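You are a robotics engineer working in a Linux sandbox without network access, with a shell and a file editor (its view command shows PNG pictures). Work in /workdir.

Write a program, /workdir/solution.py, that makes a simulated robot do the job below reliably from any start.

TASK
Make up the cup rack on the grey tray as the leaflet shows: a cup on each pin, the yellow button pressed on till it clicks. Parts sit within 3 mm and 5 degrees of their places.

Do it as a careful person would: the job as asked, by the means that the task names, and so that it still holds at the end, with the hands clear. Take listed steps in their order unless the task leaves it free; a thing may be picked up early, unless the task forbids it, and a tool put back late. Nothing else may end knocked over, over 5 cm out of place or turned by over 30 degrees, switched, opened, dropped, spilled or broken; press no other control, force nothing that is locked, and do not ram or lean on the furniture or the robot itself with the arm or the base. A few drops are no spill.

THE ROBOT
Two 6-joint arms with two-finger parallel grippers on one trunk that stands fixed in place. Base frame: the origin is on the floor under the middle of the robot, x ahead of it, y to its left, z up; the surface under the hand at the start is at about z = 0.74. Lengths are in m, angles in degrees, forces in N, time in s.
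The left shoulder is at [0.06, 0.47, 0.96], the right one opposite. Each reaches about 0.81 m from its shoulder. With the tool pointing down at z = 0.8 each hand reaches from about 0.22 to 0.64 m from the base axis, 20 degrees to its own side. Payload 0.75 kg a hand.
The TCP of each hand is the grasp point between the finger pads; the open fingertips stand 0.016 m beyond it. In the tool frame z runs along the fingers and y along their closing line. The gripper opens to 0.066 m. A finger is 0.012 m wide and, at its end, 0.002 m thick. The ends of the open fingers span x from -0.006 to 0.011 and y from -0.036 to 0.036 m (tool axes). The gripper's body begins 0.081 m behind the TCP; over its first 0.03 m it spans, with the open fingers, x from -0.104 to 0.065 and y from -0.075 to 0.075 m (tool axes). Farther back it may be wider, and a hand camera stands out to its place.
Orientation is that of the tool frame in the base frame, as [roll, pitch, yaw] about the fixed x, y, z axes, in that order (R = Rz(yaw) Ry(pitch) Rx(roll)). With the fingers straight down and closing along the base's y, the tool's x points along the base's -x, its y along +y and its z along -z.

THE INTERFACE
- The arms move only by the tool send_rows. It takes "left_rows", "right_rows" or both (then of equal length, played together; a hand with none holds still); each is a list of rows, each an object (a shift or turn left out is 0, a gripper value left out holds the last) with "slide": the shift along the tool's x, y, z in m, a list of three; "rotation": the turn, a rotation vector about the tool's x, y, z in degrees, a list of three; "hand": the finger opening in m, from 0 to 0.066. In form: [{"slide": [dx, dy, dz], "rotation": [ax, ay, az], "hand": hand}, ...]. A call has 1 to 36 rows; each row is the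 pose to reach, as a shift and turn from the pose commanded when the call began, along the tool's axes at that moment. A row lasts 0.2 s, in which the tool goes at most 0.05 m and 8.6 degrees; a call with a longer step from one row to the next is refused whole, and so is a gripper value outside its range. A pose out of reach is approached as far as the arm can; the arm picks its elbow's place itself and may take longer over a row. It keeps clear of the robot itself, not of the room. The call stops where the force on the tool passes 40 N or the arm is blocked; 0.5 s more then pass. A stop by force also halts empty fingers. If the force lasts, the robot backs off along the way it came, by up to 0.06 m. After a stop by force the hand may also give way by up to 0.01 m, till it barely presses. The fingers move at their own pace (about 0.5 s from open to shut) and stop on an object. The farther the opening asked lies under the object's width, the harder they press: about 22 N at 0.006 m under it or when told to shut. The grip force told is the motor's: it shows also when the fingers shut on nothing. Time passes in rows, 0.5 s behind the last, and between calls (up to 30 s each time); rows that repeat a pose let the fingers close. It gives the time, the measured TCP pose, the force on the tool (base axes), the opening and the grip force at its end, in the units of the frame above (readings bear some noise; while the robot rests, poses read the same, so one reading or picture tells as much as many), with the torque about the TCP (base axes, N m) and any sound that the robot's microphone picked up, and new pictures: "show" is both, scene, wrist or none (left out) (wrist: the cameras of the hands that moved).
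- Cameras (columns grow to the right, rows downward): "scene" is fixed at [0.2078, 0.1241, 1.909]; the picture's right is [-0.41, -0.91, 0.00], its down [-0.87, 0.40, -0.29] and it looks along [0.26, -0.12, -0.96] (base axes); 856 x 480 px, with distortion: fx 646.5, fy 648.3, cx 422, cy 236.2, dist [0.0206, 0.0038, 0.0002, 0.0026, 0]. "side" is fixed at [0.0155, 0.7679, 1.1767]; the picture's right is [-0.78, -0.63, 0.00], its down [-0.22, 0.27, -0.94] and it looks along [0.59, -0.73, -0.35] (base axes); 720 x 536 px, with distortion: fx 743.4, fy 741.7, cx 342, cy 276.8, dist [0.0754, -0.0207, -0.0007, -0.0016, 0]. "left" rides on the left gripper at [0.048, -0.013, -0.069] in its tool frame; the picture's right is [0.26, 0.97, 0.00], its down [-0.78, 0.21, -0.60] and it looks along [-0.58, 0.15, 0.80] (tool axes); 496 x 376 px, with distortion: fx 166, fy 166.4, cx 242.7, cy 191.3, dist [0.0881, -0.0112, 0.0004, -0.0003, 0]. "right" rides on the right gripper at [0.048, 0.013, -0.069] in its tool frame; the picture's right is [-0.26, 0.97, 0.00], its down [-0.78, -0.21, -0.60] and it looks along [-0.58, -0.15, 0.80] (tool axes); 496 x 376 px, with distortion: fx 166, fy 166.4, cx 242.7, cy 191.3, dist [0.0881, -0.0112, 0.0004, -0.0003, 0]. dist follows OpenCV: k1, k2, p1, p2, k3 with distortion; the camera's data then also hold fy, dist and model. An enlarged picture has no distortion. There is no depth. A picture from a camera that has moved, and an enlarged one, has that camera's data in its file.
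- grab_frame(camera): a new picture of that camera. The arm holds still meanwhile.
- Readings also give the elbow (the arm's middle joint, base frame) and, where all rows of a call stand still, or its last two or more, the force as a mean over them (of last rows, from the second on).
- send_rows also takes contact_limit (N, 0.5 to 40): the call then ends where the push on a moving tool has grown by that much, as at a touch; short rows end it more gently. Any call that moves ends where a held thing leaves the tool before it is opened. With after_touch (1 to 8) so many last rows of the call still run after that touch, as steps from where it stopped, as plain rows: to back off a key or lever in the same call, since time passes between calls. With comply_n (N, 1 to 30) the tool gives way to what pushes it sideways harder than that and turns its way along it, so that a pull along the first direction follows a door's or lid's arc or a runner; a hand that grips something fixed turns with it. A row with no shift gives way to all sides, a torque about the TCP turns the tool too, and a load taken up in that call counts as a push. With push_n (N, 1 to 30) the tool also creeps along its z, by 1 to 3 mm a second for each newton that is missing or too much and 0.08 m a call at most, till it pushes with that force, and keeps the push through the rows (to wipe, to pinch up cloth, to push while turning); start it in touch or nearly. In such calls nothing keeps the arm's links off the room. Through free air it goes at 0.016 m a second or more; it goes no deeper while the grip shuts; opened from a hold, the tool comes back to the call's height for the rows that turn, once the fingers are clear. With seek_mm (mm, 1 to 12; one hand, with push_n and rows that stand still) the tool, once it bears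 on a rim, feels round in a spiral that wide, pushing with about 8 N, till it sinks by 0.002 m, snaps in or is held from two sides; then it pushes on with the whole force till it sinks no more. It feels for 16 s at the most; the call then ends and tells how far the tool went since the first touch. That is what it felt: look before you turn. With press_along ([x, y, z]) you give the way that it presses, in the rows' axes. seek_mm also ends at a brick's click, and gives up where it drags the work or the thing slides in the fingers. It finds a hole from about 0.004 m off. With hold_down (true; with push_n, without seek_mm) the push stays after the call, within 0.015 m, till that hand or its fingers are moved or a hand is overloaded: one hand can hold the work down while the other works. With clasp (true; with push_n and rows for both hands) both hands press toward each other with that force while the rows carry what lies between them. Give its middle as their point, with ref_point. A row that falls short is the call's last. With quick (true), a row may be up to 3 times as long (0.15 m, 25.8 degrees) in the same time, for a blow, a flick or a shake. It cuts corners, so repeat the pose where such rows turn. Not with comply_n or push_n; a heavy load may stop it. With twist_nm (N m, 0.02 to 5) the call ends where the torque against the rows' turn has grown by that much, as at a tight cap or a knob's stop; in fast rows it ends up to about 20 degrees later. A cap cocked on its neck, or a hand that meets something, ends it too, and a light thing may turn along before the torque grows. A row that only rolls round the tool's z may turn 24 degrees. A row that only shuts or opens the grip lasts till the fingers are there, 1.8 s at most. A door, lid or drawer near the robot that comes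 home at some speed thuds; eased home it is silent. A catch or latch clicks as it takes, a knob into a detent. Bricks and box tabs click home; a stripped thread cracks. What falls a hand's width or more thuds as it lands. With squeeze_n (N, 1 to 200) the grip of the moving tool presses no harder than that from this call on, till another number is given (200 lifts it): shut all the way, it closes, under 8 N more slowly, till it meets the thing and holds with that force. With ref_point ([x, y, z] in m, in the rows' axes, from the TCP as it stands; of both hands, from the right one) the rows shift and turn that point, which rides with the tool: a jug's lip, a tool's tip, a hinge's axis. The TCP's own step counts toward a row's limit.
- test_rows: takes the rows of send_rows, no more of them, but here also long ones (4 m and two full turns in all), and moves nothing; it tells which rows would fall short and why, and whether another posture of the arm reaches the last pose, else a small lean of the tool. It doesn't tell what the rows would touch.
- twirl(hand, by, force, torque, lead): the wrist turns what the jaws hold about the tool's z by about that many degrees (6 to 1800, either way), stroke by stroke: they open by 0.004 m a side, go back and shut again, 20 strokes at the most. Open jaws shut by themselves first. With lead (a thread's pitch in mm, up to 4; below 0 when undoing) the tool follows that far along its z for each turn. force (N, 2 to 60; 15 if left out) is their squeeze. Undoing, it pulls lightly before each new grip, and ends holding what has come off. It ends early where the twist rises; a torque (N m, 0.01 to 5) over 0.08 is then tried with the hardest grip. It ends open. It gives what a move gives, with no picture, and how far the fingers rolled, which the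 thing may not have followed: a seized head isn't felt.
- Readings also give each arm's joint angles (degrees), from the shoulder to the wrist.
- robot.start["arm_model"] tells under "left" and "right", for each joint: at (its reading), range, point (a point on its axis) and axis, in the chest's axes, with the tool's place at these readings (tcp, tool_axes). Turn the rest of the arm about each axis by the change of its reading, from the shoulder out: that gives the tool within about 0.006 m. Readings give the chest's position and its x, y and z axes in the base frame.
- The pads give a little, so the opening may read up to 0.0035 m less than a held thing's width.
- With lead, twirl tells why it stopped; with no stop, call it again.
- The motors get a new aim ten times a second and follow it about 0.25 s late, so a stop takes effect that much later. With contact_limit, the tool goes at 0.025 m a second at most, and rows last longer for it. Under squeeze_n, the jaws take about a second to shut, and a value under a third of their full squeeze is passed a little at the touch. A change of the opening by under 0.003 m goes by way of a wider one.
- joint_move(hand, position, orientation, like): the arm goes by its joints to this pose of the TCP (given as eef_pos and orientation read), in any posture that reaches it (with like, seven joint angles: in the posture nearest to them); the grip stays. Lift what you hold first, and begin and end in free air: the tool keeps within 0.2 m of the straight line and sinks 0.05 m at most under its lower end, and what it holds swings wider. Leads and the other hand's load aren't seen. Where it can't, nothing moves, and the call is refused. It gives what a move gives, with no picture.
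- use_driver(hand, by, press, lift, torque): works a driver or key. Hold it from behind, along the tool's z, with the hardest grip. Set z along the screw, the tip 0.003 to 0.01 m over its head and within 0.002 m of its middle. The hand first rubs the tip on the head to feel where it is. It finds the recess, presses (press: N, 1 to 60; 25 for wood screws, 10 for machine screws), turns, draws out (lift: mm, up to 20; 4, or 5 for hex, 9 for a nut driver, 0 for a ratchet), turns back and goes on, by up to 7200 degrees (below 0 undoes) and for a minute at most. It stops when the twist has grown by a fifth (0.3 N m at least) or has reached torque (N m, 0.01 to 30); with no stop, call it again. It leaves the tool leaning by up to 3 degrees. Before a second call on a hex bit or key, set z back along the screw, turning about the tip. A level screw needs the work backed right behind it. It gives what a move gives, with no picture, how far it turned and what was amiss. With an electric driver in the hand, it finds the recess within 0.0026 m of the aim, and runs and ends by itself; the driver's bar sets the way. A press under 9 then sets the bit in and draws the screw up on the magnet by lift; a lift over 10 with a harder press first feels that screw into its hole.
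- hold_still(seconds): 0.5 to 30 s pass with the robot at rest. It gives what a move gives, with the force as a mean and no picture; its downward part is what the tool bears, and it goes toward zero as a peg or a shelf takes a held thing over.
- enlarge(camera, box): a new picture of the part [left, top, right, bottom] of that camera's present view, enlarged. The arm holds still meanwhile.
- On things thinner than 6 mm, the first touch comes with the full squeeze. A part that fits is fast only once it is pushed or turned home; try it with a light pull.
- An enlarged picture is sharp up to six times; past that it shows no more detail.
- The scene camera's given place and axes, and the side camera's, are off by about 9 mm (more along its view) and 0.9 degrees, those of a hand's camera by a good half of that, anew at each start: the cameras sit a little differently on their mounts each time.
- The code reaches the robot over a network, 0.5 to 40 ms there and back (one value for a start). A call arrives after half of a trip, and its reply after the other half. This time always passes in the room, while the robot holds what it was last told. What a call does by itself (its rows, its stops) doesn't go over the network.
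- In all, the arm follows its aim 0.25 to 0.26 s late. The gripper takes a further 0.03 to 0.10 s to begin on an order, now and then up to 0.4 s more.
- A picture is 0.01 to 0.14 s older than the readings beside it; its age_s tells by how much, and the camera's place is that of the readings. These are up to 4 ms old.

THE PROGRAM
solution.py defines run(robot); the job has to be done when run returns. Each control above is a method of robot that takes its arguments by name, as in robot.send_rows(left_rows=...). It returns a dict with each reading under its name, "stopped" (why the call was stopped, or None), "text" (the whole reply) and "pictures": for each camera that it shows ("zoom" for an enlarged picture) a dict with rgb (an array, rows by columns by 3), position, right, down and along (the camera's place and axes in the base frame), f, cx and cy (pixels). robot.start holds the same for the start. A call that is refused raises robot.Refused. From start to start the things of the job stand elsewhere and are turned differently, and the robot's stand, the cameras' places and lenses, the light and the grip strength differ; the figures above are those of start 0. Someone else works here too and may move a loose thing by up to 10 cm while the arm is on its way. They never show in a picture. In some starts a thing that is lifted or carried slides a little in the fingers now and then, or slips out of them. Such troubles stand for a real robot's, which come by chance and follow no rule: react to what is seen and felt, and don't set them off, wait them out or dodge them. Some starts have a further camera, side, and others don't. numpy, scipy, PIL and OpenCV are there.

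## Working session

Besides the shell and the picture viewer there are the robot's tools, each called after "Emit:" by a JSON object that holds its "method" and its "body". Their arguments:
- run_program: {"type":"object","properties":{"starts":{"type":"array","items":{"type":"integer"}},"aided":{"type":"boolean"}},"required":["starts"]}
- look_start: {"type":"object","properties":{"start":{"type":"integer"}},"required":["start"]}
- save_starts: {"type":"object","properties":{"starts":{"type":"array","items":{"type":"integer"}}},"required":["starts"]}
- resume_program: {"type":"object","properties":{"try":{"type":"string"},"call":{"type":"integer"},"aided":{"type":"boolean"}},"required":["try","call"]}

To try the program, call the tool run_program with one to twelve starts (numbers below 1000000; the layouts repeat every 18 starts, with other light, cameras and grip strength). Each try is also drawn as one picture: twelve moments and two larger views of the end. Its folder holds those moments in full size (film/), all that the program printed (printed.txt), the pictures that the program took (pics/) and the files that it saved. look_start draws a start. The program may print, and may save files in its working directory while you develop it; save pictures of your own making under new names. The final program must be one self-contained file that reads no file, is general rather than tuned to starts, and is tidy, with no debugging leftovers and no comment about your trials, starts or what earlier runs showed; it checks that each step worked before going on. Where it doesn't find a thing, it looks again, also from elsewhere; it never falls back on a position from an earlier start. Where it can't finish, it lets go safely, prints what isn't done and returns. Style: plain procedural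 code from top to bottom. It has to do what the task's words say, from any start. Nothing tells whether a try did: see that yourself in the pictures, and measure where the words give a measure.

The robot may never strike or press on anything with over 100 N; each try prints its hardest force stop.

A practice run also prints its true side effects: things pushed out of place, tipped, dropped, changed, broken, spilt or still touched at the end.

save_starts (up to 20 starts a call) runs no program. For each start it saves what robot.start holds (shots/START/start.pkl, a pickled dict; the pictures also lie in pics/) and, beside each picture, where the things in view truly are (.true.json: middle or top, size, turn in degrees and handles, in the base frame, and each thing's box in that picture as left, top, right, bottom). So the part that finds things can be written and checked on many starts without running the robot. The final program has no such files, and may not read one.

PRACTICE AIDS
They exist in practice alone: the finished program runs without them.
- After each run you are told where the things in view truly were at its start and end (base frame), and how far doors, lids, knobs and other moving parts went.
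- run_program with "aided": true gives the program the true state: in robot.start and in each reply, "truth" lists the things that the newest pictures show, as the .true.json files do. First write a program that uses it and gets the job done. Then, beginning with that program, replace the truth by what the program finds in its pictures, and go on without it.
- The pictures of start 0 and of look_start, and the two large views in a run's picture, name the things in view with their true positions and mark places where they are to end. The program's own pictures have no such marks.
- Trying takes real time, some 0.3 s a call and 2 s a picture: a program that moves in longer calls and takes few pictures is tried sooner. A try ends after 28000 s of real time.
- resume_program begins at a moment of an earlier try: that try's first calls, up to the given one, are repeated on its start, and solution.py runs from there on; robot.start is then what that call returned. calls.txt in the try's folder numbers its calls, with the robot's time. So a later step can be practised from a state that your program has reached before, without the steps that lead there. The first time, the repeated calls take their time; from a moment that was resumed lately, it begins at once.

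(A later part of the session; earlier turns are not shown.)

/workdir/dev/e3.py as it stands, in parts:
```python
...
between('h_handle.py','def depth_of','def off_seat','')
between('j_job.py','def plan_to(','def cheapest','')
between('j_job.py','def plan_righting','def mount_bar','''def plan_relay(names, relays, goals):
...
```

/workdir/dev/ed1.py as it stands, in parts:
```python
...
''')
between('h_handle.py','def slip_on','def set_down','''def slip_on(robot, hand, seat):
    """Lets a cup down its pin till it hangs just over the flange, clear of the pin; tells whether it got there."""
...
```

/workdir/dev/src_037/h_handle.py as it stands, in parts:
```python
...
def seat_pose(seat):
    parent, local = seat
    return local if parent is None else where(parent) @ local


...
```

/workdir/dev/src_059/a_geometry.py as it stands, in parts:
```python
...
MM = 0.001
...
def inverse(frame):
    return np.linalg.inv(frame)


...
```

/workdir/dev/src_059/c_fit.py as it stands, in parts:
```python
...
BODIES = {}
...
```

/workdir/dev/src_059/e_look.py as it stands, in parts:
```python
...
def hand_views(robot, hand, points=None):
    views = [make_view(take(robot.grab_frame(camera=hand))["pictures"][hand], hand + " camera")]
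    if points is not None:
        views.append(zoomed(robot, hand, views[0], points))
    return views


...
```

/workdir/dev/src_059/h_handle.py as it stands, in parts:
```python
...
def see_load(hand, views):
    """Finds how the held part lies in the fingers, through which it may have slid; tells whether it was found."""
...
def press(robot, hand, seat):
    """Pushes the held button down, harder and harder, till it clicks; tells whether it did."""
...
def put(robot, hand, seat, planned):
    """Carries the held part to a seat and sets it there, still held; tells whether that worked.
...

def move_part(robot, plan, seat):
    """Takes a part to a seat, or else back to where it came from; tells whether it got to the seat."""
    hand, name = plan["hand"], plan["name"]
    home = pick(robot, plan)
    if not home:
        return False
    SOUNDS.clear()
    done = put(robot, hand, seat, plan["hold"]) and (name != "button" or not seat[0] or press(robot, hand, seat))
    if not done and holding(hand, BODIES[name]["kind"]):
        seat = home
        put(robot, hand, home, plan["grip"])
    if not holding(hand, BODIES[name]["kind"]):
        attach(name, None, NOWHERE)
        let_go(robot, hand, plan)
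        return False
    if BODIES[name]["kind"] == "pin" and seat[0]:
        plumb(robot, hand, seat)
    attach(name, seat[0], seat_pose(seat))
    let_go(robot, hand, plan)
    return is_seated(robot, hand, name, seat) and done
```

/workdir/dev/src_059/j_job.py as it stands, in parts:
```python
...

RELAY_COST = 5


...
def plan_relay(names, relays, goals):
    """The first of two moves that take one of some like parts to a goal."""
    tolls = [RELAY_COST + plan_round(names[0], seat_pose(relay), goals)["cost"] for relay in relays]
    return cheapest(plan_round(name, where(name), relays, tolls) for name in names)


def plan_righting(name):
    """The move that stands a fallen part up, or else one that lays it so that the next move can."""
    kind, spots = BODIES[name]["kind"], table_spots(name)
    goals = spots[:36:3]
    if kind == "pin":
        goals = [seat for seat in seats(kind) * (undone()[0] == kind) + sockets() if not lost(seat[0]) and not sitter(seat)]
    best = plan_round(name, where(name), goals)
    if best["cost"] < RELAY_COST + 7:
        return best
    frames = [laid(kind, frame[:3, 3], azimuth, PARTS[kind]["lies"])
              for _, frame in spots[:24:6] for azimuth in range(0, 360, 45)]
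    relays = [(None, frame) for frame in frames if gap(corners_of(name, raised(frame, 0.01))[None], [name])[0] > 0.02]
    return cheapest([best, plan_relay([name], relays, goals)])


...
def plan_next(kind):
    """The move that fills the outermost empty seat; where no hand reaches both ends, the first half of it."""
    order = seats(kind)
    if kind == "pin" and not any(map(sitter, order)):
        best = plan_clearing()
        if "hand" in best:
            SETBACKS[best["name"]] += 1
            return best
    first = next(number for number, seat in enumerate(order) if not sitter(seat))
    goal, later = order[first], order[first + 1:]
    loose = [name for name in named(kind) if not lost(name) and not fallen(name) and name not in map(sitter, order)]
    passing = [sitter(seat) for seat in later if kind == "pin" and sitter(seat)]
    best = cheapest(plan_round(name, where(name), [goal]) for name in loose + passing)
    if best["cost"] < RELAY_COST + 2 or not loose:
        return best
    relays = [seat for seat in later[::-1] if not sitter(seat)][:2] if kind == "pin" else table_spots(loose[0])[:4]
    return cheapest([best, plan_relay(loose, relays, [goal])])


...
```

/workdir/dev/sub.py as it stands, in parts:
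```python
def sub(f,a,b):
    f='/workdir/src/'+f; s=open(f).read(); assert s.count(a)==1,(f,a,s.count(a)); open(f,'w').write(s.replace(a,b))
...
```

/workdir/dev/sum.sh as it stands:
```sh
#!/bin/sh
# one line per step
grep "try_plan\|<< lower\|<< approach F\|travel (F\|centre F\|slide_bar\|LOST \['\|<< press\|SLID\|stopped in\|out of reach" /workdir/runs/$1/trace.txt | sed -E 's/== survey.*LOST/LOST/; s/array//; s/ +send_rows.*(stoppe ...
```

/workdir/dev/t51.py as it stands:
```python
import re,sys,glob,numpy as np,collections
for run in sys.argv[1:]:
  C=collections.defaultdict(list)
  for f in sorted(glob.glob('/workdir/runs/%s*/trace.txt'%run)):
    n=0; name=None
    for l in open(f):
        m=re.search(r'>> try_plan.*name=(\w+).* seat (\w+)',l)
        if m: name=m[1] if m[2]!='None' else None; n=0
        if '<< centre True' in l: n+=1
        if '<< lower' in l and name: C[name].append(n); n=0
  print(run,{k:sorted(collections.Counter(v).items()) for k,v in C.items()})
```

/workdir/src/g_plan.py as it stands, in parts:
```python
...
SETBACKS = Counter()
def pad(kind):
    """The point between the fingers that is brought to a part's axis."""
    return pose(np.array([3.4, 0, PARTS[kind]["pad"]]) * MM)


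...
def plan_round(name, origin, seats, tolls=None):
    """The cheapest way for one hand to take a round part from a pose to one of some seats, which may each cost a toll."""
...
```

```bash
cd /workdir; cat src/i_survey.py src/e_look.py
```

```text
# ---------------------------------------------------------------- finding things on the table

CELL = 2.5 * MM
LAST_SEEN = {}
GRID = np.stack(np.meshgrid(np.arange(0.18, 0.84, CELL), np.arange(-0.8, 0.8, CELL), TABLE), -1)[:, :, 0]


def set_up_things(robot):
    add_body("scene camera", None, camera_pose(robot.start["pictures"]["scene"]))
    add_body("stand", "stand", pose(TABLE * UP))
    for name in ("tray", "leaflet", "bar", "block", "button"):
        add_body(name, name, NOWHERE)
    for number, (parent, frame) in enumerate(sockets(), 1):
        add_body(f"pin {number}", "pin", frame, parent)
        add_body(f"cup {number}", "cup", NOWHERE)


def from_above(view, height):
    """A view as it would look from straight above, for what lies at one height over the table."""
    if ("above", height) not in view:
        pixels = project(view, carry(inverse(where(view["camera"])), GRID + height * UP))
        view["above", height] = {"image": colours(view["image"], pixels), "valid": in_picture(view, pixels)}
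    return view["above", height]


def yellowness(rgb):
    return (rgb[..., :2].min(-1) - rgb[..., 2]) / (rgb.sum(-1) + 20)


def right_colour(flat, kind):
    """Where in a view from above the colour suits the top of a kind of thing."""
    rgb = flat["image"]
    usual = np.median(rgb[flat["valid"]].mean(-1)) if flat["valid"].any() else 0
    if kind == "bar":
        return cv2.dilate(rgb.mean(-1), np.ones((9, 9))) < usual
    if kind == "cup":
        whiteness = cv2.dilate(2 * rgb.min(-1) - rgb.max(-1), np.ones((7, 7)))
        return cv2.erode(whiteness, np.ones((5, 5))) > 0.9 * usual
    if kind == "button":
        yellow = yellowness(rgb)
        around = cv2.circle(np.zeros((21, 21), np.uint8), (10, 10), 10, 1)
        return cv2.erode(yellow, np.ones((5, 5))) > np.maximum(1.5 * cv2.dilate(yellow, around), 0.15)
    return True


def scan(view, kind, count):
    """The likeliest poses for a kind of thing that stands on the table, by its level top edges."""
    rows = SHAPES[kind]["edges"]
    rows = rows[(np.abs(rows[:, 5]) < 0.01) & (np.maximum(rows[:, 8], rows[:, 11]) > 0.9)]
    rows = rows[np.searchsorted(np.cumsum(rows[:, 15]), (np.arange(90) + 0.5) / 90 * rows[:, 15].sum())]
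    heights = np.round(rows[:, 2] / (8 * MM)) * 8 * MM
    border, maps, round_part = 80, {}, kind in ("cup", "button")
    for height in set(heights):
        flat = from_above(view, height)
        maps[height] = np.pad(edge_maps(flat, 2 - round_part) * flat["valid"],
                              ((0, 0), (border, border), (border, border)))
    normals = np.cross(UP, rows[:, 3:6])
    signs = np.sign((normals * rows[:, 12:15]).sum(1).round(6))
    angles = np.arctan2(normals[:, 1], normals[:, 0]) + np.pi * (signs < 0)
    best, yaws = np.zeros(GRID.shape[:2], np.float32), np.zeros(GRID.shape[:2])
    for yaw in (0,) if round_part else range(-90, 90, 2):
        layers = np.round((angles + np.radians(yaw)) * 6 / np.pi).astype(int) % 12 + 12 * (signs == 0)
        cells = np.round(rows[:, :3] @ turn("z", yaw).T / CELL).astype(int) + border
        score = np.zeros_like(best)
        for height, layer, (x, y, _) in zip(heights, layers, cells):
            score += maps[height][layer, y:y + len(best), x:x + best.shape[1]]
        best, yaws = np.maximum(best, score), np.where(score > best, yaw, yaws)
    best *= right_colour(from_above(view, heights[0]), kind)
    peaks = np.argwhere((best > 0) & (best == cv2.dilate(best, np.ones((11, 11)))))
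    peaks = sorted(map(tuple, peaks), key=lambda peak: -best[peak])[:count]
    return [pose(GRID[peak], turn("z", yaws[peak])) for peak in peaks]


def find(view, name, frames):
    """Tries a lost thing at each of some poses, and leaves it where it matches the view best, if well enough."""
    kind, names = BODIES[name]["kind"], with_riders(name)
    camera = BODIES[view["camera"]]["pose"]
    planar = {name: slack((4, 4, 0), (0, 0, 2))}
    best, best_frame = 0.73 if kind == "cup" else 0.6, NOWHERE
    for frame in frames:
        attach(name, None, frame)
        if gap(raised(frame, 0.01)[None, None, :3, 3], names)[0] < 0.008:
            continue
        shown = fit([view], names, planar)[0][name][0]
        frame = where(name)
        share = overall(fit([view], names, {**planar, view["camera"]: slack((0, 0, 12), 0)}, (2, 1.5, 1.5))[0])
        BODIES[view["camera"]]["pose"] = camera
        if share > best and shown > {"button": 5, "cup": 12}.get(kind, 40):
            best, best_frame = share, frame
    attach(name, None, best_frame)


def find_lost(view):
    """Seeks every lost thing that stands on the table."""
    for kind in ("tray", "leaflet", "block", "bar", "button", "cup"):
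        names = [name for name in named(kind) if lost(name) and not BODIES[name]["parent"]]
        if names and kind != "leaflet":
            frames = scan(view, kind, 16 if kind == "cup" else 8)
            if kind in ("tray", "block"):
                frames += [frame @ pose(axes=turn("z", 180)) for frame in frames]
            for name in names:
                find(view, name, frames)
        elif names and not lost("tray"):
            attach("leaflet", None, where("tray") @ pose((0.19, 0, 0)))
            find(view, "leaflet", search(view, names, "leaflet", slack((45, 90, 0), (0, 0, 4)), 4, 30000))


def laid(kind, place, azimuth, angle):
    """A round part's pose on the table, with its middle over a place and its axis tilted toward an azimuth."""
    frame = pose(place, turn("ZY", azimuth, angle)) @ pose(-PARTS[kind]["top"] / 2 * MM * UP)
    return raised(frame, TABLE - carry(frame, SKINS[kind])[:, 2].min())


def changed_places(view):
    """Where on the table the scene differs from the last one in which no part was missing or fallen."""
    change = cv2.GaussianBlur(length(view["image"] - LAST_SEEN["image"]), (0, 0), 1)
    flat = from_above({**view, "image": (change > 20).astype(np.float32)}, 15 * MM)
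    amount = cv2.GaussianBlur(flat["image"] * flat["valid"], (0, 0), 8)
    peaks = np.argwhere((amount > 0.1) & (amount == cv2.dilate(amount, np.ones((33, 33)))))
    return [GRID[peak] for peak in sorted(map(tuple, peaks), key=lambda peak: -amount[peak])[:6]]


def settle(name, eye):
    """Moves a part along the line of sight till it rests on the table or on other things; on its side it may tip."""
    figures, middle, skin_points = PARTS[BODIES[name]["kind"]], middle_of(name), SKINS[BODIES[name]["kind"]]
    if on_its_side(name):
        angles, heights, overlap = figures["lies"] + np.arange(-36, 37, 3), np.arange(10, 70, 1.5), 3 * MM
    else:
        angles, heights, overlap = 180 * fallen(name), figures["top"] / 2 + np.arange(0, 45, 0.5), 0.6 * MM
    angles, heights = (values.ravel() for values in np.meshgrid(angles, heights))
    ray = eye - middle[:3, 3]
    frames = pose(middle[:3, 3] + (TABLE + heights * MM - middle[2, 3])[:, None] * ray / ray[2],
                  turn("ZY", heading(middle[:3, 2]), angles)) @ pose(-figures["top"] / 2 * MM * UP)
    free = gap(carry(frames, skin_points[::2]), [name], 0.005) > -overlap
    costs = np.where(free, heights + 0.2 * np.abs(angles - tilt(middle)), np.inf)
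    attach(name, None, frames[costs.argmin()] if free.any() else NOWHERE)


def button_likeness(view):
    """How well the colours suit the button's pose (0 to 1): it is yellow, with a plain top and a socket underneath."""
    into = inverse(where(view["camera"])) @ where("button")
    underside = inverse(into)[2, 3] < 0
    middle = np.vstack([radius * ring(12) for radius in (1, 3, 5, 7)]) + PARTS["button"]["top"] * (not underside) * UP
    body, end = (colours(view["image"], project(view, carry(into, points))) for points in (SKINS["button"], middle * MM))
    plain = np.ptp(end.sum(1)) < 0.15 * end.sum(1).mean()
    return (np.median(yellowness(body)) > 0.12) * (1 if plain != underside else 0.6)


def try_pose(view, name, frame, thorough):
    """Fits a lost part from a rough pose; gives how well it matches there, and the pose."""
    attach(name, None, frame)
    if thorough:
        locate([view], [name], {name: looseness(name, 7)}, 0.9, 3, 4000)
    if thorough or not on_its_side(name):
        settle(name, where(view["camera"])[:3, 3])
    shown, share = fit([view], [name], {name: looseness(name, 2 if thorough else 5)}, (6, 4, 3, 2, 1.5, 1.5))[0][name]
    if name == "button":
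        share *= button_likeness(view)
    return share * min(shown / (0.6 * PARTS[BODIES[name]["kind"]]["top"] + 10), 1), where(name)


def rough_poses(view, name, place):
    """The likeliest poses of a lost part near a place: on its side, upright or upside down."""
    kind = BODIES[name]["kind"]
    attitudes = [(azimuth, PARTS[kind]["lies"]) for azimuth in range(0, 360, 15)] + [(0, 0)] + [(0, 180)] * (kind != "pin")
    seeds = []
    for attitude in attitudes:
        attach(name, None, laid(kind, place, *attitude))
        spread, count = (slack((20, 20, 0), (0, 0, 6)), 1) if on_its_side(name) else (slack((30, 30, 0), 0), 6)
        seeds += search(view, [name], name, slack_about(name, pose(place), spread), count, 1500 * count)
    return seeds


def find_fallen(robot, view):
    """Seeks the lost round parts, in any attitude, at the places where the scene has changed."""
    names = [name for name in missing() if BODIES[name]["kind"] in ROUND and not BODIES[name]["parent"]]
    places = changed_places(view) if names and LAST_SEEN else []
    closer = [(place, zoomed(robot, "scene", view, place[None], 3.5, 3.5)) for place in places]
    for name in names:
        rough = [(*try_pose(close, name, seed, False), close)
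                 for place, close in closer for seed in rough_poses(close, name, place)]
        rough.sort(key=lambda entry: -entry[0])
        fine = [try_pose(close, name, frame, True) for _, frame, close in rough[:6]]
        attach(name, None, max(fine + [(0.55, NOWHERE)], key=itemgetter(0))[1])


def seats(kind):
    """Where the parts of a kind belong: on what, and at which pose in its frame. The outermost come first."""
    places = {"bar": [("tray", (0, 0, 20))], "button": [("tray", (*STUD, 18))],
              "pin": [("bar", (0, y, 1)) for y in HOLES],
              "cup": [(pin, (0, 0, 58)) for pin in named("pin") if BODIES[pin]["parent"] == "bar"]}[kind]
    return sorted([(parent, pose(np.array(place) * MM)) for parent, place in places],
                  key=lambda seat: -abs(seat_pose(seat)[1, 3]))


def sockets():
    return [("block", pose(np.r_[socket, 13] * MM)) for socket in SOCKETS]


def sitter(seat):
    """The name of the part that is at a seat, if any."""
    return next((name for name, body in BODIES.items()
                 if body["parent"] == seat[0] and length(body["pose"][:3, 3] - seat[1][:3, 3]) < 0.01), None)


def shows(view, name, least, unseen):
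    """Whether a view shows a thing about where it is taken to be; `unseen` is the answer where it is hidden."""
    before, rides = BODIES[name]["pose"], BODIES[name]["parent"] is not None
    shown, share = fit([view], [name], {name: looseness(name, 2) + slack(0, (rides, rides, 0))}, (5, 3, 2, 1.5, 1.5))[0][name]
    if rides or length(BODIES[name]["pose"][:3, 3] - before[:3, 3]) < 3 * MM:
        BODIES[name]["pose"] = before
    return share > least if shown > 5 else unseen


def check_riders(robot, view, root):
    """Checks the parts in the block or on the tray, and tries the lost ones at the empty places there."""
    close = zoomed(robot, "scene", view, np.vstack([corners_of(root), corners_of(root) + 0.14 * UP]), 2, 5)
    free = {root: slack((3, 3, 0), (0, 0, 1.5)), "scene camera": slack((5, 5, 12), 0.2)}
    before = poses_of(free)
    fit([close], with_riders(root), free, (9, 7, 5, 3, 2, 1.5))
    for name in sorted(with_riders(root), key=lambda name: -len(lineage(name)))[:-1]:
        if len(with_riders(name)) == 1 and not shows(close, name, 0.33, True):
            attach(name, None, NOWHERE)
    for name in [name for kind in PARTS for name in named(kind) if lost(name) and not BODIES[name]["parent"]]:
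        kind = BODIES[name]["kind"]
        for seat in seats(kind) + sockets() * (kind == "pin"):
            if lost(name) and root in lineage(seat[0]) and not sitter(seat):
                attach(name, seat[0], seat_pose(seat))
                if not shows(close, name, 0.47, False):
                    attach(name, None, NOWHERE)
    set_poses(before)


def look_from_above(robot):
    """Checks all that is known in the scene camera's picture, and seeks there what is not."""
    for hand in HANDS:
        park(robot, hand)
    view = make_view(take(robot.grab_frame(camera="scene"))["pictures"]["scene"], "scene camera")
    known = [name for name in standing() if name != "stand" and not BODIES[name]["parent"]]
    if known:
        fit([view], known, {"scene camera": slack(2, 0.1)})
    for name in known:
        if not shows(view, name, 0.5, True):
            attach(name, None, NOWHERE)
        elif name == "bar":
            count_holes(view)
    find_fallen(robot, view)
    find_lost(view)
    if not known:
        found = [name for name in standing() if name != "stand"]
        free = {name: slack((4, 4, 0), (0, 0, 2)) for name in found if not BODIES[name]["parent"]}
        fit([view], found, {"scene camera": slack((9, 9, 12), 0.9), **free}, (3, 2, 2, 1.5, 1.5, 1.5))
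    for root in ("block", "tray"):
        if not lost(root):
            check_riders(robot, view, root)
    return view


def look_with_hand(robot, hand, swing):
    """Looks over the table from high up; tells whether the hand's camera and its place were found."""
    azimuth = swing * np.sign(SHOULDER[hand][1])
    goal = pose(SHOULDER[hand] + turn("z", azimuth) @ (0.38, 0, 0.04), tool_axes(azimuth, 10))
    if not park(robot, HANDS[hand == "left"]) or not travel(robot, hand, goal, OPEN):
        return False
    view = hand_views(robot, hand)[0]
    ARMS[hand]["camera found"] = ARMS[hand]["camera found"] or fit_camera_to_fingers(view, hand) > 0.8
    placed = ARMS[hand]["camera found"] and bool(sight(hand, [view]))
    if placed or lost("tray"):
        find_lost(view)
    return placed


def missing():
    return [name for name in BODIES if lost(name) and name not in ("leaflet", "block")]


def survey(robot):
    """Looks over the table; while something is missing, also more closely and from the hands."""
    view = look_from_above(robot)
    for x, y in ((x, y) for y in (0, 0.3, -0.3, 0.6, -0.6) for x in (0.65, 0.35)):
        if missing():
            find_lost(zoomed(robot, "scene", view, np.array([(x, y, TABLE)]), 2.5, 2.5))
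    for swing, hand in ((swing, hand) for swing in (-45, -5, -70) for hand in HANDS):
        if missing():
            look_with_hand(robot, hand, swing)
    if not LAST_SEEN or not missing() and not any(map(fallen, standing())):
        LAST_SEEN["image"] = view["image"]
# ---------------------------------------------------------------- looking with a hand's camera

NOWHERE = pose((0, 0, -9))


def zoomed(robot, camera, view, points, least=2.0, most=3.0):
    """An enlarged view of the part of a view in which the given points of the room lie."""
    pixels = project(view, carry(inverse(where(view["camera"])), points))
    pixels = np.clip(pixels, 0, view["size"])
    half = view["size"] / np.clip((view["size"] / (np.ptp(pixels, axis=0) + 16)).min(), least, most) / 2
    middle = np.clip((pixels.min(0) + pixels.max(0)) / 2, half, view["size"] - half)
    corners = [int(round(value)) for value in (*(middle - half), *(middle + half))]
    return make_view(take(robot.enlarge(camera=camera, box=corners))["pictures"]["zoom"], view["camera"])


def hand_views(robot, hand, points=None):
    views = [make_view(take(robot.grab_frame(camera=hand))["pictures"][hand], hand + " camera")]
    if points is not None:
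        views.append(zoomed(robot, hand, views[0], points))
    return views


def fit_camera_to_fingers(view, hand):
    """Finds how the camera sits on the hand from the outline of the open fingers."""
    fingers = [hand + "+", hand + "-"]
    view = dict(view, image=np.maximum(view["image"], np.percentile(view["image"], 24, axis=(0, 1)).astype(np.float32)))
    return overall(locate([view], fingers, {hand + " camera": slack(4.5, 0.4)}, 0.93, 4, 10000)[0])


def lost(name):
    """A thing whose place isn't known is kept far under the floor."""
    return where(name)[2, 3] < 0


def standing():
    """The things whose place is known, that are not part of the robot and not in a hand."""
    return [name for name in BODIES if BODIES[name]["kind"] in SHAPES and lineage(name)[-1] not in HANDS and not lost(name)]


def fallen(name):
    return BODIES[name]["kind"] in ROUND and tilt(where(name)) > 20


def on_its_side(name):
    return fallen(name) and tilt(where(name)) < 160


def middle_of(name):
    """The frame in the middle of a round part: z along its axis, y level."""
    frame = where(name)
    return pose(carry(frame, PARTS[BODIES[name]["kind"]]["top"] / 2 * MM * UP),
                turn("ZY", heading(frame[:3, 2]), tilt(frame)))


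def looseness(name, give):
    """The slack of a thing that may have shifted by so many mm; a part on its side may also have swung or tipped."""
    if on_its_side(name):
        return slack_about(name, middle_of(name), slack((0.3 * give, give, give), (give, 0.5 * give, 0)))
    return slack((give, give, 0), (0, 0, 0.35 * give * (BODIES[name]["kind"] not in ROUND)))


def in_sight(view):
    """The parts that a view should show well enough to go by, each with the slack that it has."""
    slacks = {}
    for name in standing():
        if name not in ("leaflet", "stand") and samples(view, name)[:, 15].sum() > 6:
            slacks[name] = looseness(name, 0.3 if BODIES[name]["parent"] else 0.8 if name == "tray" else 1.5)
    return slacks


def sight(hand, views, stray=None, spread=None):
    """Finds the hand's true pose among the things around it; a stray one may be off by `spread`.

    Gives how well each thing matched, or nothing where the hand wasn't found.
    """
    arm, slacks = ARMS[hand], in_sight(views[0])
    if sum(samples(view, name)[:, 15].sum() for view in views for name in slacks) < 60:
        return {}
    before = poses_of([hand, *slacks])
    if stray in slacks:
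        slacks[stray] = spread
    best = {"rating": 0.53}
    for doubt in (arm["doubt"], arm["doubt"] + arm["first doubt"]):
        if best["rating"] > 0.6:
            break
        free = {hand: hand_slack(hand, doubt) + slack(0.3, 0.08), **slacks}
        wide = np.trace(free[hand][:3, :3]) > (9 * MM) ** 2
        matches, left = locate(views, list(slacks), free, *((0.85, 4, 16000) if wide else (0.7, 2, 3000)), stray)
        worst = min(matches, key=lambda name: matches[name][1] - 0.3 * (name == stray))
        rest = {name: match for name, match in matches.items() if name != worst}
        rating = max(overall(matches), (overall(rest) - 0.08) * (sum(shown for shown, _ in rest.values()) > 60))
        if rating - 0.08 * wide > best["rating"]:
            best = {"rating": rating - 0.08 * wide, "doubt": doubt, "left": left, "matches": matches,
                    "poses": poses_of(name for name in before if name != worst or matches[name][1] > 0.45)}
        set_poses(before)
    if "poses" not in best:
        return {}
    set_poses(best["poses"])
    arm["doubt"] = best["doubt"]
    learn(hand, where(hand), best["left"] + slack(0.2, 0.05))
    return best["matches"]
```

```bash
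cd /workdir; for r in runs/040_* runs/046_* runs/053_* runs/056_* runs/059_*; do n=$(grep -c "<< try_plan (False" $r/trace.txt); if [ $n -gt 0 ]; then echo "$(basename $r): $n"; sh dev/sum.sh $(basename $r) 400 | sed -E 's/lower \(True, \(\[[^]]*\]\)\)/L/g; s/lower \(False, \(\[[^]]*\]\)\)/X/g' | grep "(False, '" | head -2 | cut -c1-200; fi; done
```

```text
040_start216: 7
046_start220: 1
[121 c397 5.1 left cup 2 h56 l20 seat None [350. 0. 740.] | approach False | (False, 'cup 2') | 
046_start221: 1
046_start222: 7
[10 c35 24.9 right bar h10 l35 seat tray [ 0. 0. 20.] | [12 c46 144s]stopped in row 11 (right hand): the force on the tool pas | [13 c52 161s]stopped in row 14 (right hand): the force on the tool pas 
046_start223: 14
[156 c506 5.3 left cup 3 h76 l44 seat pin 4 [ 0. 0. 58.] | SLID cup 3 True [ -1.6 -0.2 -15.9 -0.7 0.8] | [160 c518 1111s]stopped in row 8 (left hand): the held thing left the to | travel (False, 'left
[415 c939 10.7 left pin 4 h88 l51 seat bar [ 0. 140. 1.] | approach False | (False, 'pin 4') | 
046_start225: 1
[122 c370 4.0 right cup 3 h76 l37 seat pin 5 [ 0. 0. 58.] | approach False | (False, 'cup 3') | 
046_start234: 1
[172 c554 0.7 left cup 3 h56 l12 seat pin 2 [ 0. 0. 58.] | approach False | (False, 'cup 3') | 
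053_start227: 2
[14 c52 7.0 right bar h10 l20 seat tray [ 0. 0. 20.] | [17 c66 248s]stopped in row 7 (right hand): the held thing left the t | travel (False, 'right') | (False, 'bar') | 
[181 c576 0.1 right pin 5 h88 l20 seat bar [ 0. -140. 1.] | approach False | (False, 'pin 5') | LOST ['tray', 'bar', 'button', 'pin 1', 'pin 2', 'pin 5'] | LOST ['tray', 'bar', 'button', 'pin 1', 'pin
053_start228: 1
[32 c101 2.1 left button h10 l12 seat tray [-46.2 105. 18. ] | SLID button True [-2.5 0.1 0.8 1. 12.1] | SLID button False [0. 0. 0. 0. 0.] | centre False | SLID button False [-0. -0. 0. 0. 0.] | cent
053_start233: 7
[11 c34 10.9 left bar h10 l28 seat tray [ 0. 0. 20.] | SLID bar True [-0.8 0.7 -1.1 10.4 1.6] | SLID bar False [-0. -0. 0. -0. -0.] | centre False | SLID bar False [-0. -0. 0. -0. -0.] | centre False 
[28 c72 11.6 left bar h10 l28 seat tray [ 0. 0. 20.] | SLID bar True [-0.8 1.4 -2.5 10.3 1.3] | SLID bar False [-0. -0. 0. -0. -0.] | centre False | SLID bar False [-0. -0. 0. -0. -0.] | centre False 
053_start240: 8
[15 c54 25.0 right bar h10 l35 seat tray [ 0. 0. 20.] | [18 c67 189s]stopped in row 10 (right hand): the force on the tool pas | travel (False, 'right') | L | (True, 'bar') | 
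[175 c396 0.1 right cup 4 h56 l20 seat pin 3 [ 0. 0. 58.] | approach False | (False, 'cup 4') | 
053_start241: 1
[120 c361 5.7 left cup 3 h56 l20 seat None [350. 0. 740.] | approach False | (False, 'cup 3') | 
056_start307: 1
[134 c421 2.0 right cup 2 h76 l33 seat pin 5 [ 0. 0. 58.] | approach False | (False, 'cup 2') | 
056_start311: 8
[161 c511 0.1 left pin 3 h88 l20 seat bar [ 0. 140. 1.] | approach False | (False, 'pin 3') | LOST ['pin 1', 'pin 3'] | 
059_start313: 1
[113 c352 0.4 right cup 1 h56 l20 seat pin 5 [ 0. 0. 58.] | approach False | (False, 'cup 1') | 
059_start316: 7
[159 c488 0.1 right pin 2 h88 l20 seat bar [ 0. -140. 1.] | approach False | (False, 'pin 2') | LOST ['pin 4', 'pin 5'] | 
[197 c531 6.9 right cup 4 h56 l-41 seat None [350. 160. 740.] | approach False | (False, 'cup 4') | LOST ['pin 4', 'pin 5'] | 
059_start319: 17
[145 c453 0.6 right cup 4 h56 l20 seat pin 5 [ 0. 0. 58.] | SLID cup 4 True [ -0.9 -2.2 -15.5 1.1 0.3] | [149 c467 1309s]stopped in row 10 (right hand): the held thing left the t | travel (False, 'rig
[214 c578 12.2 right cup 5 h56 l115 seat None [ 350. -244. 762.1] | approach False | (False, 'cup 5') | LOST ['pin 5'] | 
059_start321: 1
[144 c453 5.1 left cup 4 h76 l44 seat pin 4 [ 0. 0. 58.] | approach False | (False, 'cup 4') | 
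059_start323: 1
[145 c479 0.1 left cup 2 h56 l20 seat pin 3 [ 0. 0. 58.] | approach False | (False, 'cup 2') | 
059_start330: 1
[176 c494 0.7 right cup 1 h56 l20 seat pin 4 [ 0. 0. 58.] | approach False | (False, 'cup 1') | 
```

```bash
cd /workdir; awk '/ c46[0-9] /' runs/059_start319/trace.txt | cut -c1-260; echo; awk '/ c51[2-9] /' runs/046_start223/trace.txt | cut -c1-260; echo; grep -n -B8 -A8 "SLID cup 4" runs/040_start210/trace.txt | cut -c1-200; grep -n -B8 -A8 "SLID cup 4" runs/040_start212/trace.txt | cut -c1-200
```

```text
[147 c461 1292s]   locate right 0.79 step [-0.1 -0.2  0.  -0.   0.  -0. ] sd [0.6 0.6 0.2 0.1 0.1 0.2] tray:67/0.7 bar:43/0.8 button:75/0.8 pin 1:42/0.7 cup 2:57/0.8 cup 3:55/0.8 cup 4:306/0.9
[147 c462 1293s]     send_rows r {'n': 2} t676 [348.5  41.2 805.3] F [-2.6, -1.3, 2.7] w58.0 0.0   
[147 c462 1294s]       err [-1.3  2.1  0.2] dq [ 0.7 -0.4  1.6  6.2 -6.2 -5.1] q [61. 43. 76. -1. 39. -2.] way [-1  1 -1  1 -1 -1]
[147 c463 1295s]       trim 2.6 -> 0.5 in 1 z -0.7
[147 c463 1295s] << approach True
[147 c464 1296s]     send_rows r {'n': 2} t678 [349.6  39.2 804.3] F [-2.2, -3.0, 0.7] w41.5 33.4   
[147 c465 1300s]     send_rows r {'n': 14} t682 [349.3  35.7 840. ] F [2.5, 2.7, -5.3] w39.8 32.5   
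[147 c465 1300s]       err [-0.8 -4.9 -4.2] dq [-1.1  2.9  0.7 -2.2  7.3  2. ] q [60. 40. 74. -1. 45. -2.] way [-1 -1 -1  1  1 -1]
[147 c465 1300s] << pick True
[148 c466 1302s]   locate cup 4 0.46 step [-0.5 -1.9 -2.2 -0.4  0.8 -0. ] sd [0.4 0.5 0.4 0.4 0.4 1.5] cup 4:133/0.5
[149 c466 1303s]   locate cup 4 0.81 step [ -0.9  -2.2 -15.5   1.1   0.3   0. ] sd [0.3 0.3 0.3 0.3 0.3 1.5] cup 4:120/0.8
[149 c466 1303s] << SLID cup 4 True [ -0.9  -2.2 -15.5   1.1   0.3]
[149 c467 1309s]     send_rows r {'n': 22} t685 [ 374.5  -26.9 1013.8] F [1.3, 0.8, 3.8] w0.0 25.7 stopped in row 10 (right hand): the held thing left the tool; the commanded pose is now the measured one  
[149 c467 1309s]       err [-110.4  128.8    4.4] dq [196.5  14.2 -26.4 -40.5  -4.  148. ] q [54. 23. 70.  1. 66. -9.] way [0 1 0 0 0 0]
[149 c467 1309s] << travel (False, 'right')
[149 c468 1314s]     send_rows r {'squeeze_n': 200, 'n': 2} t686 [ 375.1  -27.4 1011.1] F [1.6, 0.0, 2.1] w54.8 0.1   
[149 c469 1322s]     send_rows r {'n': 10} t689 [ 359.8  -47.3 1074.6] F [0.3, 0.4, -3.6] w54.8 0.0   
[149 c469 1322s]       err [-2.9  0.1 -2.4] dq [ 4.6 -1.7  6.4 -5.1 -1.3  2.2] q [55. 18. 66.  0. 75. -8.] way [ 0 -1 -1  0  1  0]
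[149 c469 1322s] << try_plan (False, 'cup 4')

[158 c513 1099s]   locate left 0.91 step [-0.2 -0.1  0.6  0.   0.  -0. ] sd [0.9 1.2 0.8 0.3 0.1 0.3] cup 3:316/0.9
[158 c514 1100s]     send_rows l {'n': 3} t702 [726.7 209.9 821.9] F [-18.2, 6.4, 1.8] w58.0 0.1   
[158 c514 1100s]       err [ 0.3  0.1 -0.7] dq [ 0.1  1.1 -0.8  0.8 -0.6 -0.3] q [-21.  61.  46.  -5.  30.   1.] way [ 1  1 -1  1  1 -1]
[158 c514 1100s] << approach True
[158 c515 1102s]     send_rows l {'n': 2} t704 [726.9 210.2 822. ] F [-17.2, 5.9, 1.9] w40.0 20.8   
[158 c516 1106s]     send_rows l {'n': 14} t708 [725.8 211.  854.9] F [0.7, -0.6, -7.1] w38.2 21.3   
[158 c516 1106s]       err [-1.5  1.7 -7.1] dq [ 0.6  4.   3.6  2.1 -2.9 -4.7] q [-21.  58.  45.  -5.  35.   0.] way [ 1 -1 -1  1  1 -1]
[158 c516 1106s] << pick True
[159 c517 1108s]   locate cup 3 0.49 step [ 2.3 -3.9  2.4 -2.2 -1.   0. ] sd [0.3 0.3 0.5 0.6 0.5 1.5] cup 3:133/0.5
[160 c517 1108s]   locate cup 3 0.87 step [ -1.6  -0.2 -15.9  -0.7   0.8   0. ] sd [0.4 0.5 0.2 0.4 0.3 1.5] cup 3:119/0.9
[160 c517 1108s] << SLID cup 3 True [ -1.6  -0.2 -15.9  -0.7   0.8]
[160 c518 1111s]     send_rows l {'n': 26} t710 [687.5 183.2 979. ] F [-13.4, 5.5, -0.9] w0.0 13.1 stopped in row 8 (left hand): the held thing left the tool; the commanded pose is now the measured one  
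[160 c518 1111s]       err [201.3 264.2 -47.1] dq [ 268.9  -53.   191.4   33.  -136.   -65.7] q [-24.  45.  46.  -1.  46.  -4.] way [0 1 0 0 0 0]
[160 c518 1111s] << travel (False, 'left')
[160 c519 1112s]     send_rows l {'squeeze_n': 200, 'n': 2} t711 [689.8 184.  980.1] F [-6.8, 2.2, -0.6] w54.7 0.0   

767-[168 c529 1085s] << approach True
768-[168 c530 1087s]     send_rows l {'n': 2} t731 [458.7 271.2 805.3] F [3.0, -1.9, 4.1] w41.8 32.8   
769-[168 c531 1091s]     send_rows l {'n': 14} t734 [458.8 271.8 845.6] F [0.9, -0.7, -6.0] w38.7 32.1   
770-[168 c531 1091s]       err [0.7 1.7 0.3] dq [ 0.2  0.7 -2.1  6.   3.3 -7.5] q [-26.  20. 107.  -3.  39.  -3.] way [ 1 -1 -1  1  1 -1]
771-[168 c531 1091s] << pick True
772-[169 c532 1092s]   locate cup 4 0.31 step [-4.3  5.1 -4.3  5.5  3.9  0. ] sd [0.6 0.5 0.4 0.5 0.4 1.5] cup 4:114/0.3
773-[170 c532 1092s]   locate cup 4 0.45 step [  1.1   0.3 -32.8  -0.7  -2.9  -0. ] sd [1.8 1.1 0.7 0.8 1.1 1.5] cup 4:99/0.5
774-[171 c532 1092s]   locate cup 4 0.85 step [  2.7  10.3 -32.    6.5  -4.2  -0.3] sd [1.  0.7 0.4 0.5 0.6 3. ] cup 4:97/0.9
775:[171 c532 1092s] << SLID cup 4 True [  2.7  10.3 -32.    6.5  -4.2]
776-[171 c533 1097s]     send_rows l {'n': 19} t739 [ 488.1   80.1 1024.2] F [-10.9, 10.8, -5.6] w38.7 32.9   
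777-[171 c533 1097s]       err [-1.8  1.4 -4.2] dq [ 0.8 -1.2 10.  -2.1 -2.6  5.8] q [-38.  42.  34. -11.  92.  -1.] way [-1  1 -1  1  1 -1]
778-[171 c533 1097s] << travel (True, 'left')
779-[172 c535 1099s]   locate cup 4 0.80 step [ 1.5  0.  -0.4  0.1 -0.8  0. ] sd [0.2 0.2 0.3 0.2 0.1 1.5] cup 4:192/0.8
780-[173 c535 1099s]   locate left 0.72 step [ 0.   0.2  1.4  0.   0.2 -0.1] sd [1.1 1.1 0.4 0.1 0.1 0.2] tray:390/0.8 bar:227/0.7 block:49/0.8 button:53/0.8 pin 1:229/0.7 cup 1:13/0.4 pin 2:179/0.7 c
781-[173 c536 1101s]     send_rows l {'n': 3} t741 [ 489.2   77.1 1017.5] F [18.1, -14.8, 4.2] w38.7 32.8   
782-[173 c536 1101s]       err [-0.  -3.  -1.1] dq [-1.2 -1.   4.8 -2.2 -7.4  0.8] q [-38.  41.  36. -12.  89.  -2.] way [ 1 -1  1 -1 -1 -1]
783-[173 c537 1102s]       trim 3.0 -> 2.3 in 1 z 2.2
798-[188 c564 1179s]       trim 1.5 -> 0.6 in 1 z -0.6
799-[188 c564 1179s] << approach True
800-[188 c565 1181s]     send_rows l {'n': 2} t776 [282.4 252.2 802.5] F [-3.6, 4.6, 0.0] w41.6 20.9   
801-[188 c566 1184s]     send_rows l {'n': 14} t779 [281.8 253.  844.3] F [0.5, 1.4, -7.0] w39.9 21.1   
802-[188 c566 1184s]       err [-1.2 -0.5  1.7] dq [-0.4 -5.3  3.1 -4.1 -0.8  2. ] q [-45.   2. 135.   1.  34.   4.] way [-1 -1 -1  1  1 -1]
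803-[188 c566 1184s] << pick True
804-[189 c567 1185s]   locate cup 4 0.49 step [ 0.   0.8 -4.1  0.3 -1.1  0. ] sd [0.7 0.6 0.4 0.4 0.5 1.5] cup 4:112/0.5
805-[190 c567 1185s]   locate cup 4 0.86 step [ -1.2   2.2 -15.    1.1  -0.4   0. ] sd [0.5 0.4 0.3 0.3 0.3 1.5] cup 4:107/0.9
806:[190 c567 1185s] << SLID cup 4 True [ -1.2   2.2 -15.    1.1  -0.4]
807-[190 c568 1192s]     send_rows l {'n': 22} t785 [490.4 114.8 997.8] F [-12.8, 12.1, -6.3] w39.9 21.0   
808-[190 c568 1192s]       err [ 0.2  2.3 -8. ] dq [1.4 7.8 0.3 1.1 1.4 0.4] q [-38.  38.  44.  -3.  89.  22.] way [-1  1 -1  1  1 -1]
809-[190 c568 1192s] << travel (True, 'left')
810-[191 c570 1194s]   locate cup 4 0.83 step [ 0.3 -0.1 -0.3  0.1 -0.1 -0. ] sd [0.1 0.2 0.2 0.2 0.2 1.5] cup 4:172/0.8
811-[192 c570 1194s]   locate left 0.75 step [-0.4 -0.1  0.5  0.2  0.4 -0.1] sd [1.1 1.1 0.4 0.1 0.1 0.3] tray:373/0.9 bar:199/0.6 pin 1:147/0.7 pin 2:98/0.7 cup 3:87/0.8 pin 4:139/0.8
812-[192 c571 1196s]     send_rows l {'n': 3} t786 [488.7 112.4 992.1] F [15.7, -12.1, 2.5] w39.9 21.0   
813-[192 c571 1196s]       err [ 0.3 -1.3 -2.3] dq [-1.6  4.2 -3.2  1.4 -0.  -1.1] q [-39.  37.  48.  -3.  86.  22.] way [-1 -1  1 -1 -1  1]
814-[193 c573 1198s]   locate cup 4 0.82 step [ 0.2 -0.1  0.1 -0.1 -0.1  0. ] sd [0.2 0.2 0.3 0.2 0.2 1.5] cup 4:174/0.8
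```

```bash
cd /workdir; for r in runs/056_* runs/059_*; do echo -n "$(basename $r): "; grep ">> try_plan" $r/trace.txt | grep "name=pin" | head -8 | sed -E 's/.*cost=([0-9.]+) hand=(.)[a-z]* name=pin ?([0-9]).*height=([0-9]+) lean=([-0-9]+) seat (bar|block|None) \[ *[-0-9.]+ +([-0-9]+).*/\2:\1,l\5,\7/' | tr '\n' ' '; echo; done; python3 dev/t51.py 059 | tail -8; cat dev/res.py; cat dev/case.json; cat dev/steps; cat dev/sub.py
```

```text
056_start305: l:1.2,l33,140 l:5.8,l44,70 r:6.7,l33,-140 l:0.7,l27,0 r:6.2,l44,-70 r:0.7,l33,-140 
056_start306: r:5.4,l20,0 l:0.1,l20,140 r:0.1,l20,-140 r:1.4,l33,70 r:0.5,l20,-70 r:0.6,l20,0 
056_start307: r:0.2,l20,-140 r:0.6,l20,-70 r:0.5,l20,0 r:0.6,l20,70 r:0.5,l20,140 
056_start308: l:0.2,l20,140 l:1.5,l33,70 l:3.2,l37,0 l:4.7,l41,-70 r:0.9,l33,-140 
056_start309: r:0.3,l20,-140 r:0.5,l20,-70 r:0.7,l20,0 r:0.7,l27,140 r:0.5,l20,70 
056_start311: r:5.3,l20,0 l:0.1,l20,140 r:0.1,l20,-140 r:1.4,l33,70 r:0.5,l20,-70 r:0.5,l20,0 l:0.1,l20,140 l:0.8,l33,140 
056_start312: r:0.1,l20,-140 r:0.5,l20,-70 r:0.5,l20,0 r:1.8,l33,140 r:0.9,l27,70 
056_start315: r:5.4,l20,0 l:0.1,l20,140 r:0.1,l20,-140 r:1.1,l33,70 r:0.5,l20,-70 r:0.5,l20,0 
056_start317: r:0.1,l20,-140 r:0.5,l20,-70 r:0.5,l20,0 r:0.9,l27,140 r:0.6,l20,70 
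056_start320: r:5.6,l20,-140 l:0.4,l27,140 r:5.9,l20,-140 l:0.8,l27,70 r:4.3,l41,0 r:0.5,l27,-70 r:0.1,l20,-140 
059_start310: r:0.1,l20,-140 r:0.5,l20,-70 r:3.0,l37,140 r:0.5,l20,0 r:1.1,l27,70 
059_start313: r:0.2,l20,-140 r:0.4,l20,-70 r:0.6,l20,0 r:0.4,l27,140 r:0.5,l20,70 
059_start314: r:5.4,l20,0 l:0.1,l20,140 r:0.1,l20,-140 r:1.7,l33,70 r:0.5,l20,-70 r:0.6,l20,0 
059_start316: r:0.4,l20,-140 r:0.7,l12,-70 r:0.8,l20,0 r:0.9,l27,140 r:0.5,l20,70 r:0.1,l20,-140 
059_start318: r:5.4,l20,0 l:0.1,l20,140 r:0.1,l20,-140 r:1.5,l33,70 r:0.5,l20,-70 r:0.5,l20,0 
059_start319: r:0.2,l20,-140 r:0.5,l20,-70 r:0.5,l20,0 r:0.6,l27,140 r:0.5,l20,70 r:0.6,l20,-140 r:1.4,l20,-140 r:1.6,l20,-140 
059_start321: r:0.3,l20,-140 r:0.5,l20,-70 r:0.7,l20,0 r:0.5,l20,70 r:2.2,l33,140 
059_start322: r:0.2,l20,-140 r:0.4,l20,-70 r:0.6,l20,0 r:0.5,l20,70 r:0.5,l20,140 
059_start323: l:1.3,l33,140 l:5.8,l44,70 r:6.6,l33,-140 l:0.7,l27,0 r:5.6,l44,-70 r:0.6,l33,-140 
059_start324: r:0.2,l20,-140 r:5.3,l20,0 l:0.1,l20,140 r:0.6,l20,-70 r:1.3,l33,70 r:0.6,l20,0 
059_start329: r:5.3,l20,0 l:0.1,l20,140 r:0.1,l20,-140 r:1.4,l33,70 r:0.5,l20,-70 r:0.5,l20,0 
059_start330: r:0.1,l20,-140 r:0.6,l20,-70 r:1.7,l33,140 r:0.6,l20,0 r:0.9,l27,70 
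059 {'bar': [(1, 15)], 'button': [(1, 14)], 'pin': [(1, 78)], 'cup': [(1, 56)]}
import pickle, json
def run(robot):
    cases=json.load(open('/workdir/dev/case.json')); r,number=cases[:2]; drop=cases[2] if len(cases)>2 else None
    S=pickle.load(open('/workdir/runs/%s/states.pkl'%r,'rb')); e=[s for s in S if s[0]==number][0]
    BODIES.update(e[1]); ARMS.update(e[2])
    for a in ARMS.values(): a.setdefault('aim known',False); a.setdefault('camera found',True)
    for n,p in e[-1].items(): BODIES[n]['pose']=p
    good=[s for s in S if s[0]<=number and s[5]=={} and all(b['pose'][2,3]>-1 and (b['kind'] not in ROUND or b['pose'][2,2]>.9) for b in s[1].values())][-1]
    p,c=pickle.load(open('/workdir/runs/%s/ov/p%03d.pkl'%(r,good[3][0]),'rb')); p['rgb']=cv2.imdecode(p['rgb'],1); LAST_SEEN['image']=make_view(p,c)['image']
    take(robot.hold_still(seconds=0.5))
    if drop:
        fo=follow; todo=list(drop)
        def dropping(robot,hand,path,*a,**k):
            if not (todo and ARMS[hand]['holds'] and len(path)==3 and 'width' in k): return fo(robot,hand,path,*a,**k)
            share=todo.pop(0)
            if share is None: return fo(robot,hand,path,*a,**k)
            stops=np.array([ARMS[hand]['joints'],*path]); n=int(share); mid=stops[n]+(share-n)*(stops[n+1]-stops[n])
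            fo(robot,hand,list(path[:n])+[mid],*a,**k); say('>> try_plan DROP at',where(ARMS[hand]['holds'])[:3,3]*1e3); set_grip(robot,hand,OPEN); set_grip(robot,hand,0); return False
        globals()['follow']=dropping
    failures=0
    for _ in range(int(open('/workdir/dev/steps').read())):
        survey(robot)
        if not undone() or failures>3: break
        failures=0 if next_step(robot) else failures+1
    for hand in HANDS: park(robot,hand)
    print(undone())
["040_start217",17,[1.5,1.3,1.7]]
6
def sub(f,a,b):
    f='/workdir/src/'+f; s=open(f).read(); assert s.count(a)==1,(f,a,s.count(a)); open(f,'w').write(s.replace(a,b))
def between(f,a,b,new):
    f='/workdir/src/'+f; s=open(f).read(); i=s.index(a); j=s.index(b,i+1) if b else len(s); open(f,'w').write(s[:i]+new+s[j:])
```

```bash
cd /workdir; cat dev/t51.py; for r in runs/056_* runs/059_*; do echo -n "$(basename $r): "; grep ">> try_plan\|<< lower" $r/trace.txt | sed -E 's/.*>> try_plan.*name=(...).*/ \1:/; s/.*<< lower \(True.*/o/; s/.*<< lower \(np.True.*/o/; s/.*<< lower.*/x/' | tr -d '\n' | cut -c1-150; echo; done
```

```text
import re,sys,glob,numpy as np,collections
for run in sys.argv[1:]:
  C=collections.defaultdict(list)
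  for f in sorted(glob.glob('/workdir/runs/%s*/trace.txt'%run)):
    n=0; name=None
    for l in open(f):
        m=re.search(r'>> try_plan.*name=(\w+).* seat (\w+)',l)
        if m: name=m[1] if m[2]!='None' else None; n=0
        if '<< centre True' in l: n+=1
        if '<< lower' in l and name: C[name].append(n); n=0
  print(run,{k:sorted(collections.Counter(v).items()) for k,v in C.items()})
056_start305:  bar:o but:o but:o pin:o pin:o pin:o pin:o pin:o pin:o cup:o cup:o cup:o cup:o cup:o

056_start306:  bar:o but:o but:o pin:o pin:o pin:o pin:o pin:o pin:o cup:o cup:o cup:o cup:o cup:o cup:o

056_start307:  bar:o but:o pin:o pin:o pin:o pin:o pin:o cup:o cup: cup:o cup:o cup:o cup:o cup:o

056_start308:  bar:o but:o pin:o pin:o pin:o pin:o pin:o cup:o cup:o cup:o cup:o cup:o

056_start309:  bar:o but:o pin:o pin:o pin:o pin:o pin:o cup:o cup:o cup:o cup:o cup:o cup:o

056_start311:  bar:o but:o pin:o pin:o pin:o pin:o pin:o pin:o pin: pin:o pin:o pin:o[235 c709 1621s] >> try_plan cost=inf[236 c712 1650s] >> try_plan cost=inf[237 

056_start312:  bar:o but:o pin:o pin:o pin:o pin:o pin:o cup:o cup:o cup:o cup:o cup:o cup:o

056_start315:  bar:o but:o pin:o pin:o pin:o pin:o pin:o pin:o cup:o cup:o cup:o cup:o cup:o

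056_start317:  bar:o but:o pin:o pin:o pin:o pin:o pin:o cup:o cup:o cup:o cup:o cup:o

056_start320:  bar:o but:o but:o pin:o pin:o pin:o pin:o pin:o pin:o pin:o cup:o cup:o cup:o cup:o cup:o

059_start310:  bar:xo but:o pin:o pin:o pin:xo pin:o pin:o cup:o cup:o cup:xo cup:o cup:o cup:o

059_start313:  bar:o but:xo pin:o pin:o pin:o pin:o pin:xo cup: cup:o cup:o cup:o cup:o cup:o cup:o

059_start314:  bar:o but:o cup:o pin:o pin:o pin:o pin:o pin:o pin:o cup:o cup:o cup:o cup:o cup:o

059_start316:  bar:o but:o pin:o pin:o pin:o pin:o pin:o cup:o cup:o cup:o cup:o pin: cup: cup: cup: cup: cup: cup:

059_start318:  bar:xxo but:o but:o pin:o pin:o pin:o pin:o pin:o pin:o cup:o cup:o cup:o cup:o cup:o

059_start319:  bar:o but:o pin:o pin:o pin:o pin:o pin:o cup:o cup:o cup:o cup: cup:o cup: cup:o cup:o pin: pin: pin:o pin: pin: pin: pin: pin: pin:o pin: pin:xxo p

059_start321:  bar:o but:o pin:o pin:o pin:o pin:o pin:o cup:o cup:o cup:o cup: cup:o cup:o cup:o

059_start322:  bar:o but:o pin:o pin:o pin:o pin:o pin:o cup:o cup:o cup:o cup:o cup:o cup:o

059_start323:  bar:o but:o but:xo pin:o pin:o pin:o pin:o pin:xo pin:o cup: cup:o cup:o cup:o cup:o cup:o

059_start324:  bar:o but:o but:o pin:o pin:o pin:o pin:o pin:o pin:xxo cup:o cup:o cup:o cup:o cup:o cup:o

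059_start329:  bar:o but:o pin:o pin:xo pin:o pin:o pin:xxo pin:o cup:o cup:o cup:o cup:o cup:o cup:o

059_start330:  bar:o but:o pin:o pin:o pin:o pin:o pin:o cup:o cup:o cup:xo cup:o cup: cup:o cup:o
```

```bash
cd /workdir/dev; python3 - <<'E'
from sub import *
sub('j_job.py','RELAY_COST = 5\n','RELAY_COSTS = {"button": 6, "pin": 6, "cup": 3.5}\n')
sub('j_job.py','''    tolls = [RELAY_COST + plan_round(names[0], seat_pose(relay), goals)["cost"] for relay in relays]
''','''    toll = RELAY_COSTS[BODIES[names[0]]["kind"]]
    tolls = [toll + plan_round(names[0], seat_pose(relay), goals)["cost"] for relay in relays]
''')
sub('j_job.py','if best["cost"] < RELAY_COST + 7:','if best["cost"] < 12:')
sub('j_job.py','if best["cost"] < RELAY_COST + 2 or not loose:','if best["cost"] < RELAY_COSTS[kind] + 1 or not loose:')
sub('h_handle.py','''def move_part(robot, plan, seat):''','''def hangs_loose(robot, plan):
    """Whether a lifted cup has slid so far through the fingers that it had better be set down and taken anew."""
    hand, name = plan["hand"], plan["name"]
    if BODIES[name]["kind"] != "cup" or SETBACKS[name, hand] > 2:
        return False
    see_load(hand, hand_views(robot, hand))
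    return (inverse(BODIES[name]["pose"]) @ pad("cup"))[2, 3] > (plan["height"] + 10) * MM


def move_part(robot, plan, seat):''')
sub('h_handle.py','''    done = put(robot, hand, seat, plan["hold"]) and (name != "button" or not seat[0] or press(robot, hand, seat))
''','''    done = not hangs_loose(robot, plan) and put(robot, hand, seat, plan["hold"])
    done = done and (name != "button" or not seat[0] or press(robot, hand, seat))
''')
E
cd ..; echo '["059_start319",145]' > dev/case.json; echo 3 > dev/steps; grep -n "^\[145 " runs/059_start319/trace.txt | head -3 | cut -c1-150; python3 dev/build.py z dev/res.py dev/harness.py; sed -n 450,456p runs/059_start319/calls.txt | cut -c1-150
```

```text
655:[145 c453 1274s] == survey tray:142/0.73 leaflet:147/0.85 block:80/0.80 cup 1:25/0.97 cup 2:23/0.96 cup 3:26/0.95 cup 4:23/0.94 cup 5:83/0.90 pin 
656:[145 c453 1275s] >> try_plan cost=0.6 hand=right name=cup 4 height=56 lean=20 seat pin 5 [ 0.  0. 58.]
657:[145 c454 1283s]     send_rows r {'n': 36} t670 [333.4   5.9 876.7] F [-5.4, -9.2, 0.7] w58.0 0.1   
2150 lines
450 661.2 s send_rows
451 661.2 s grab_frame
452 661.5 s enlarge
453 661.6 s enlarge
454 670.5 s send_rows
455 671.8 s send_rows
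456 671.9 s grab_frame
```

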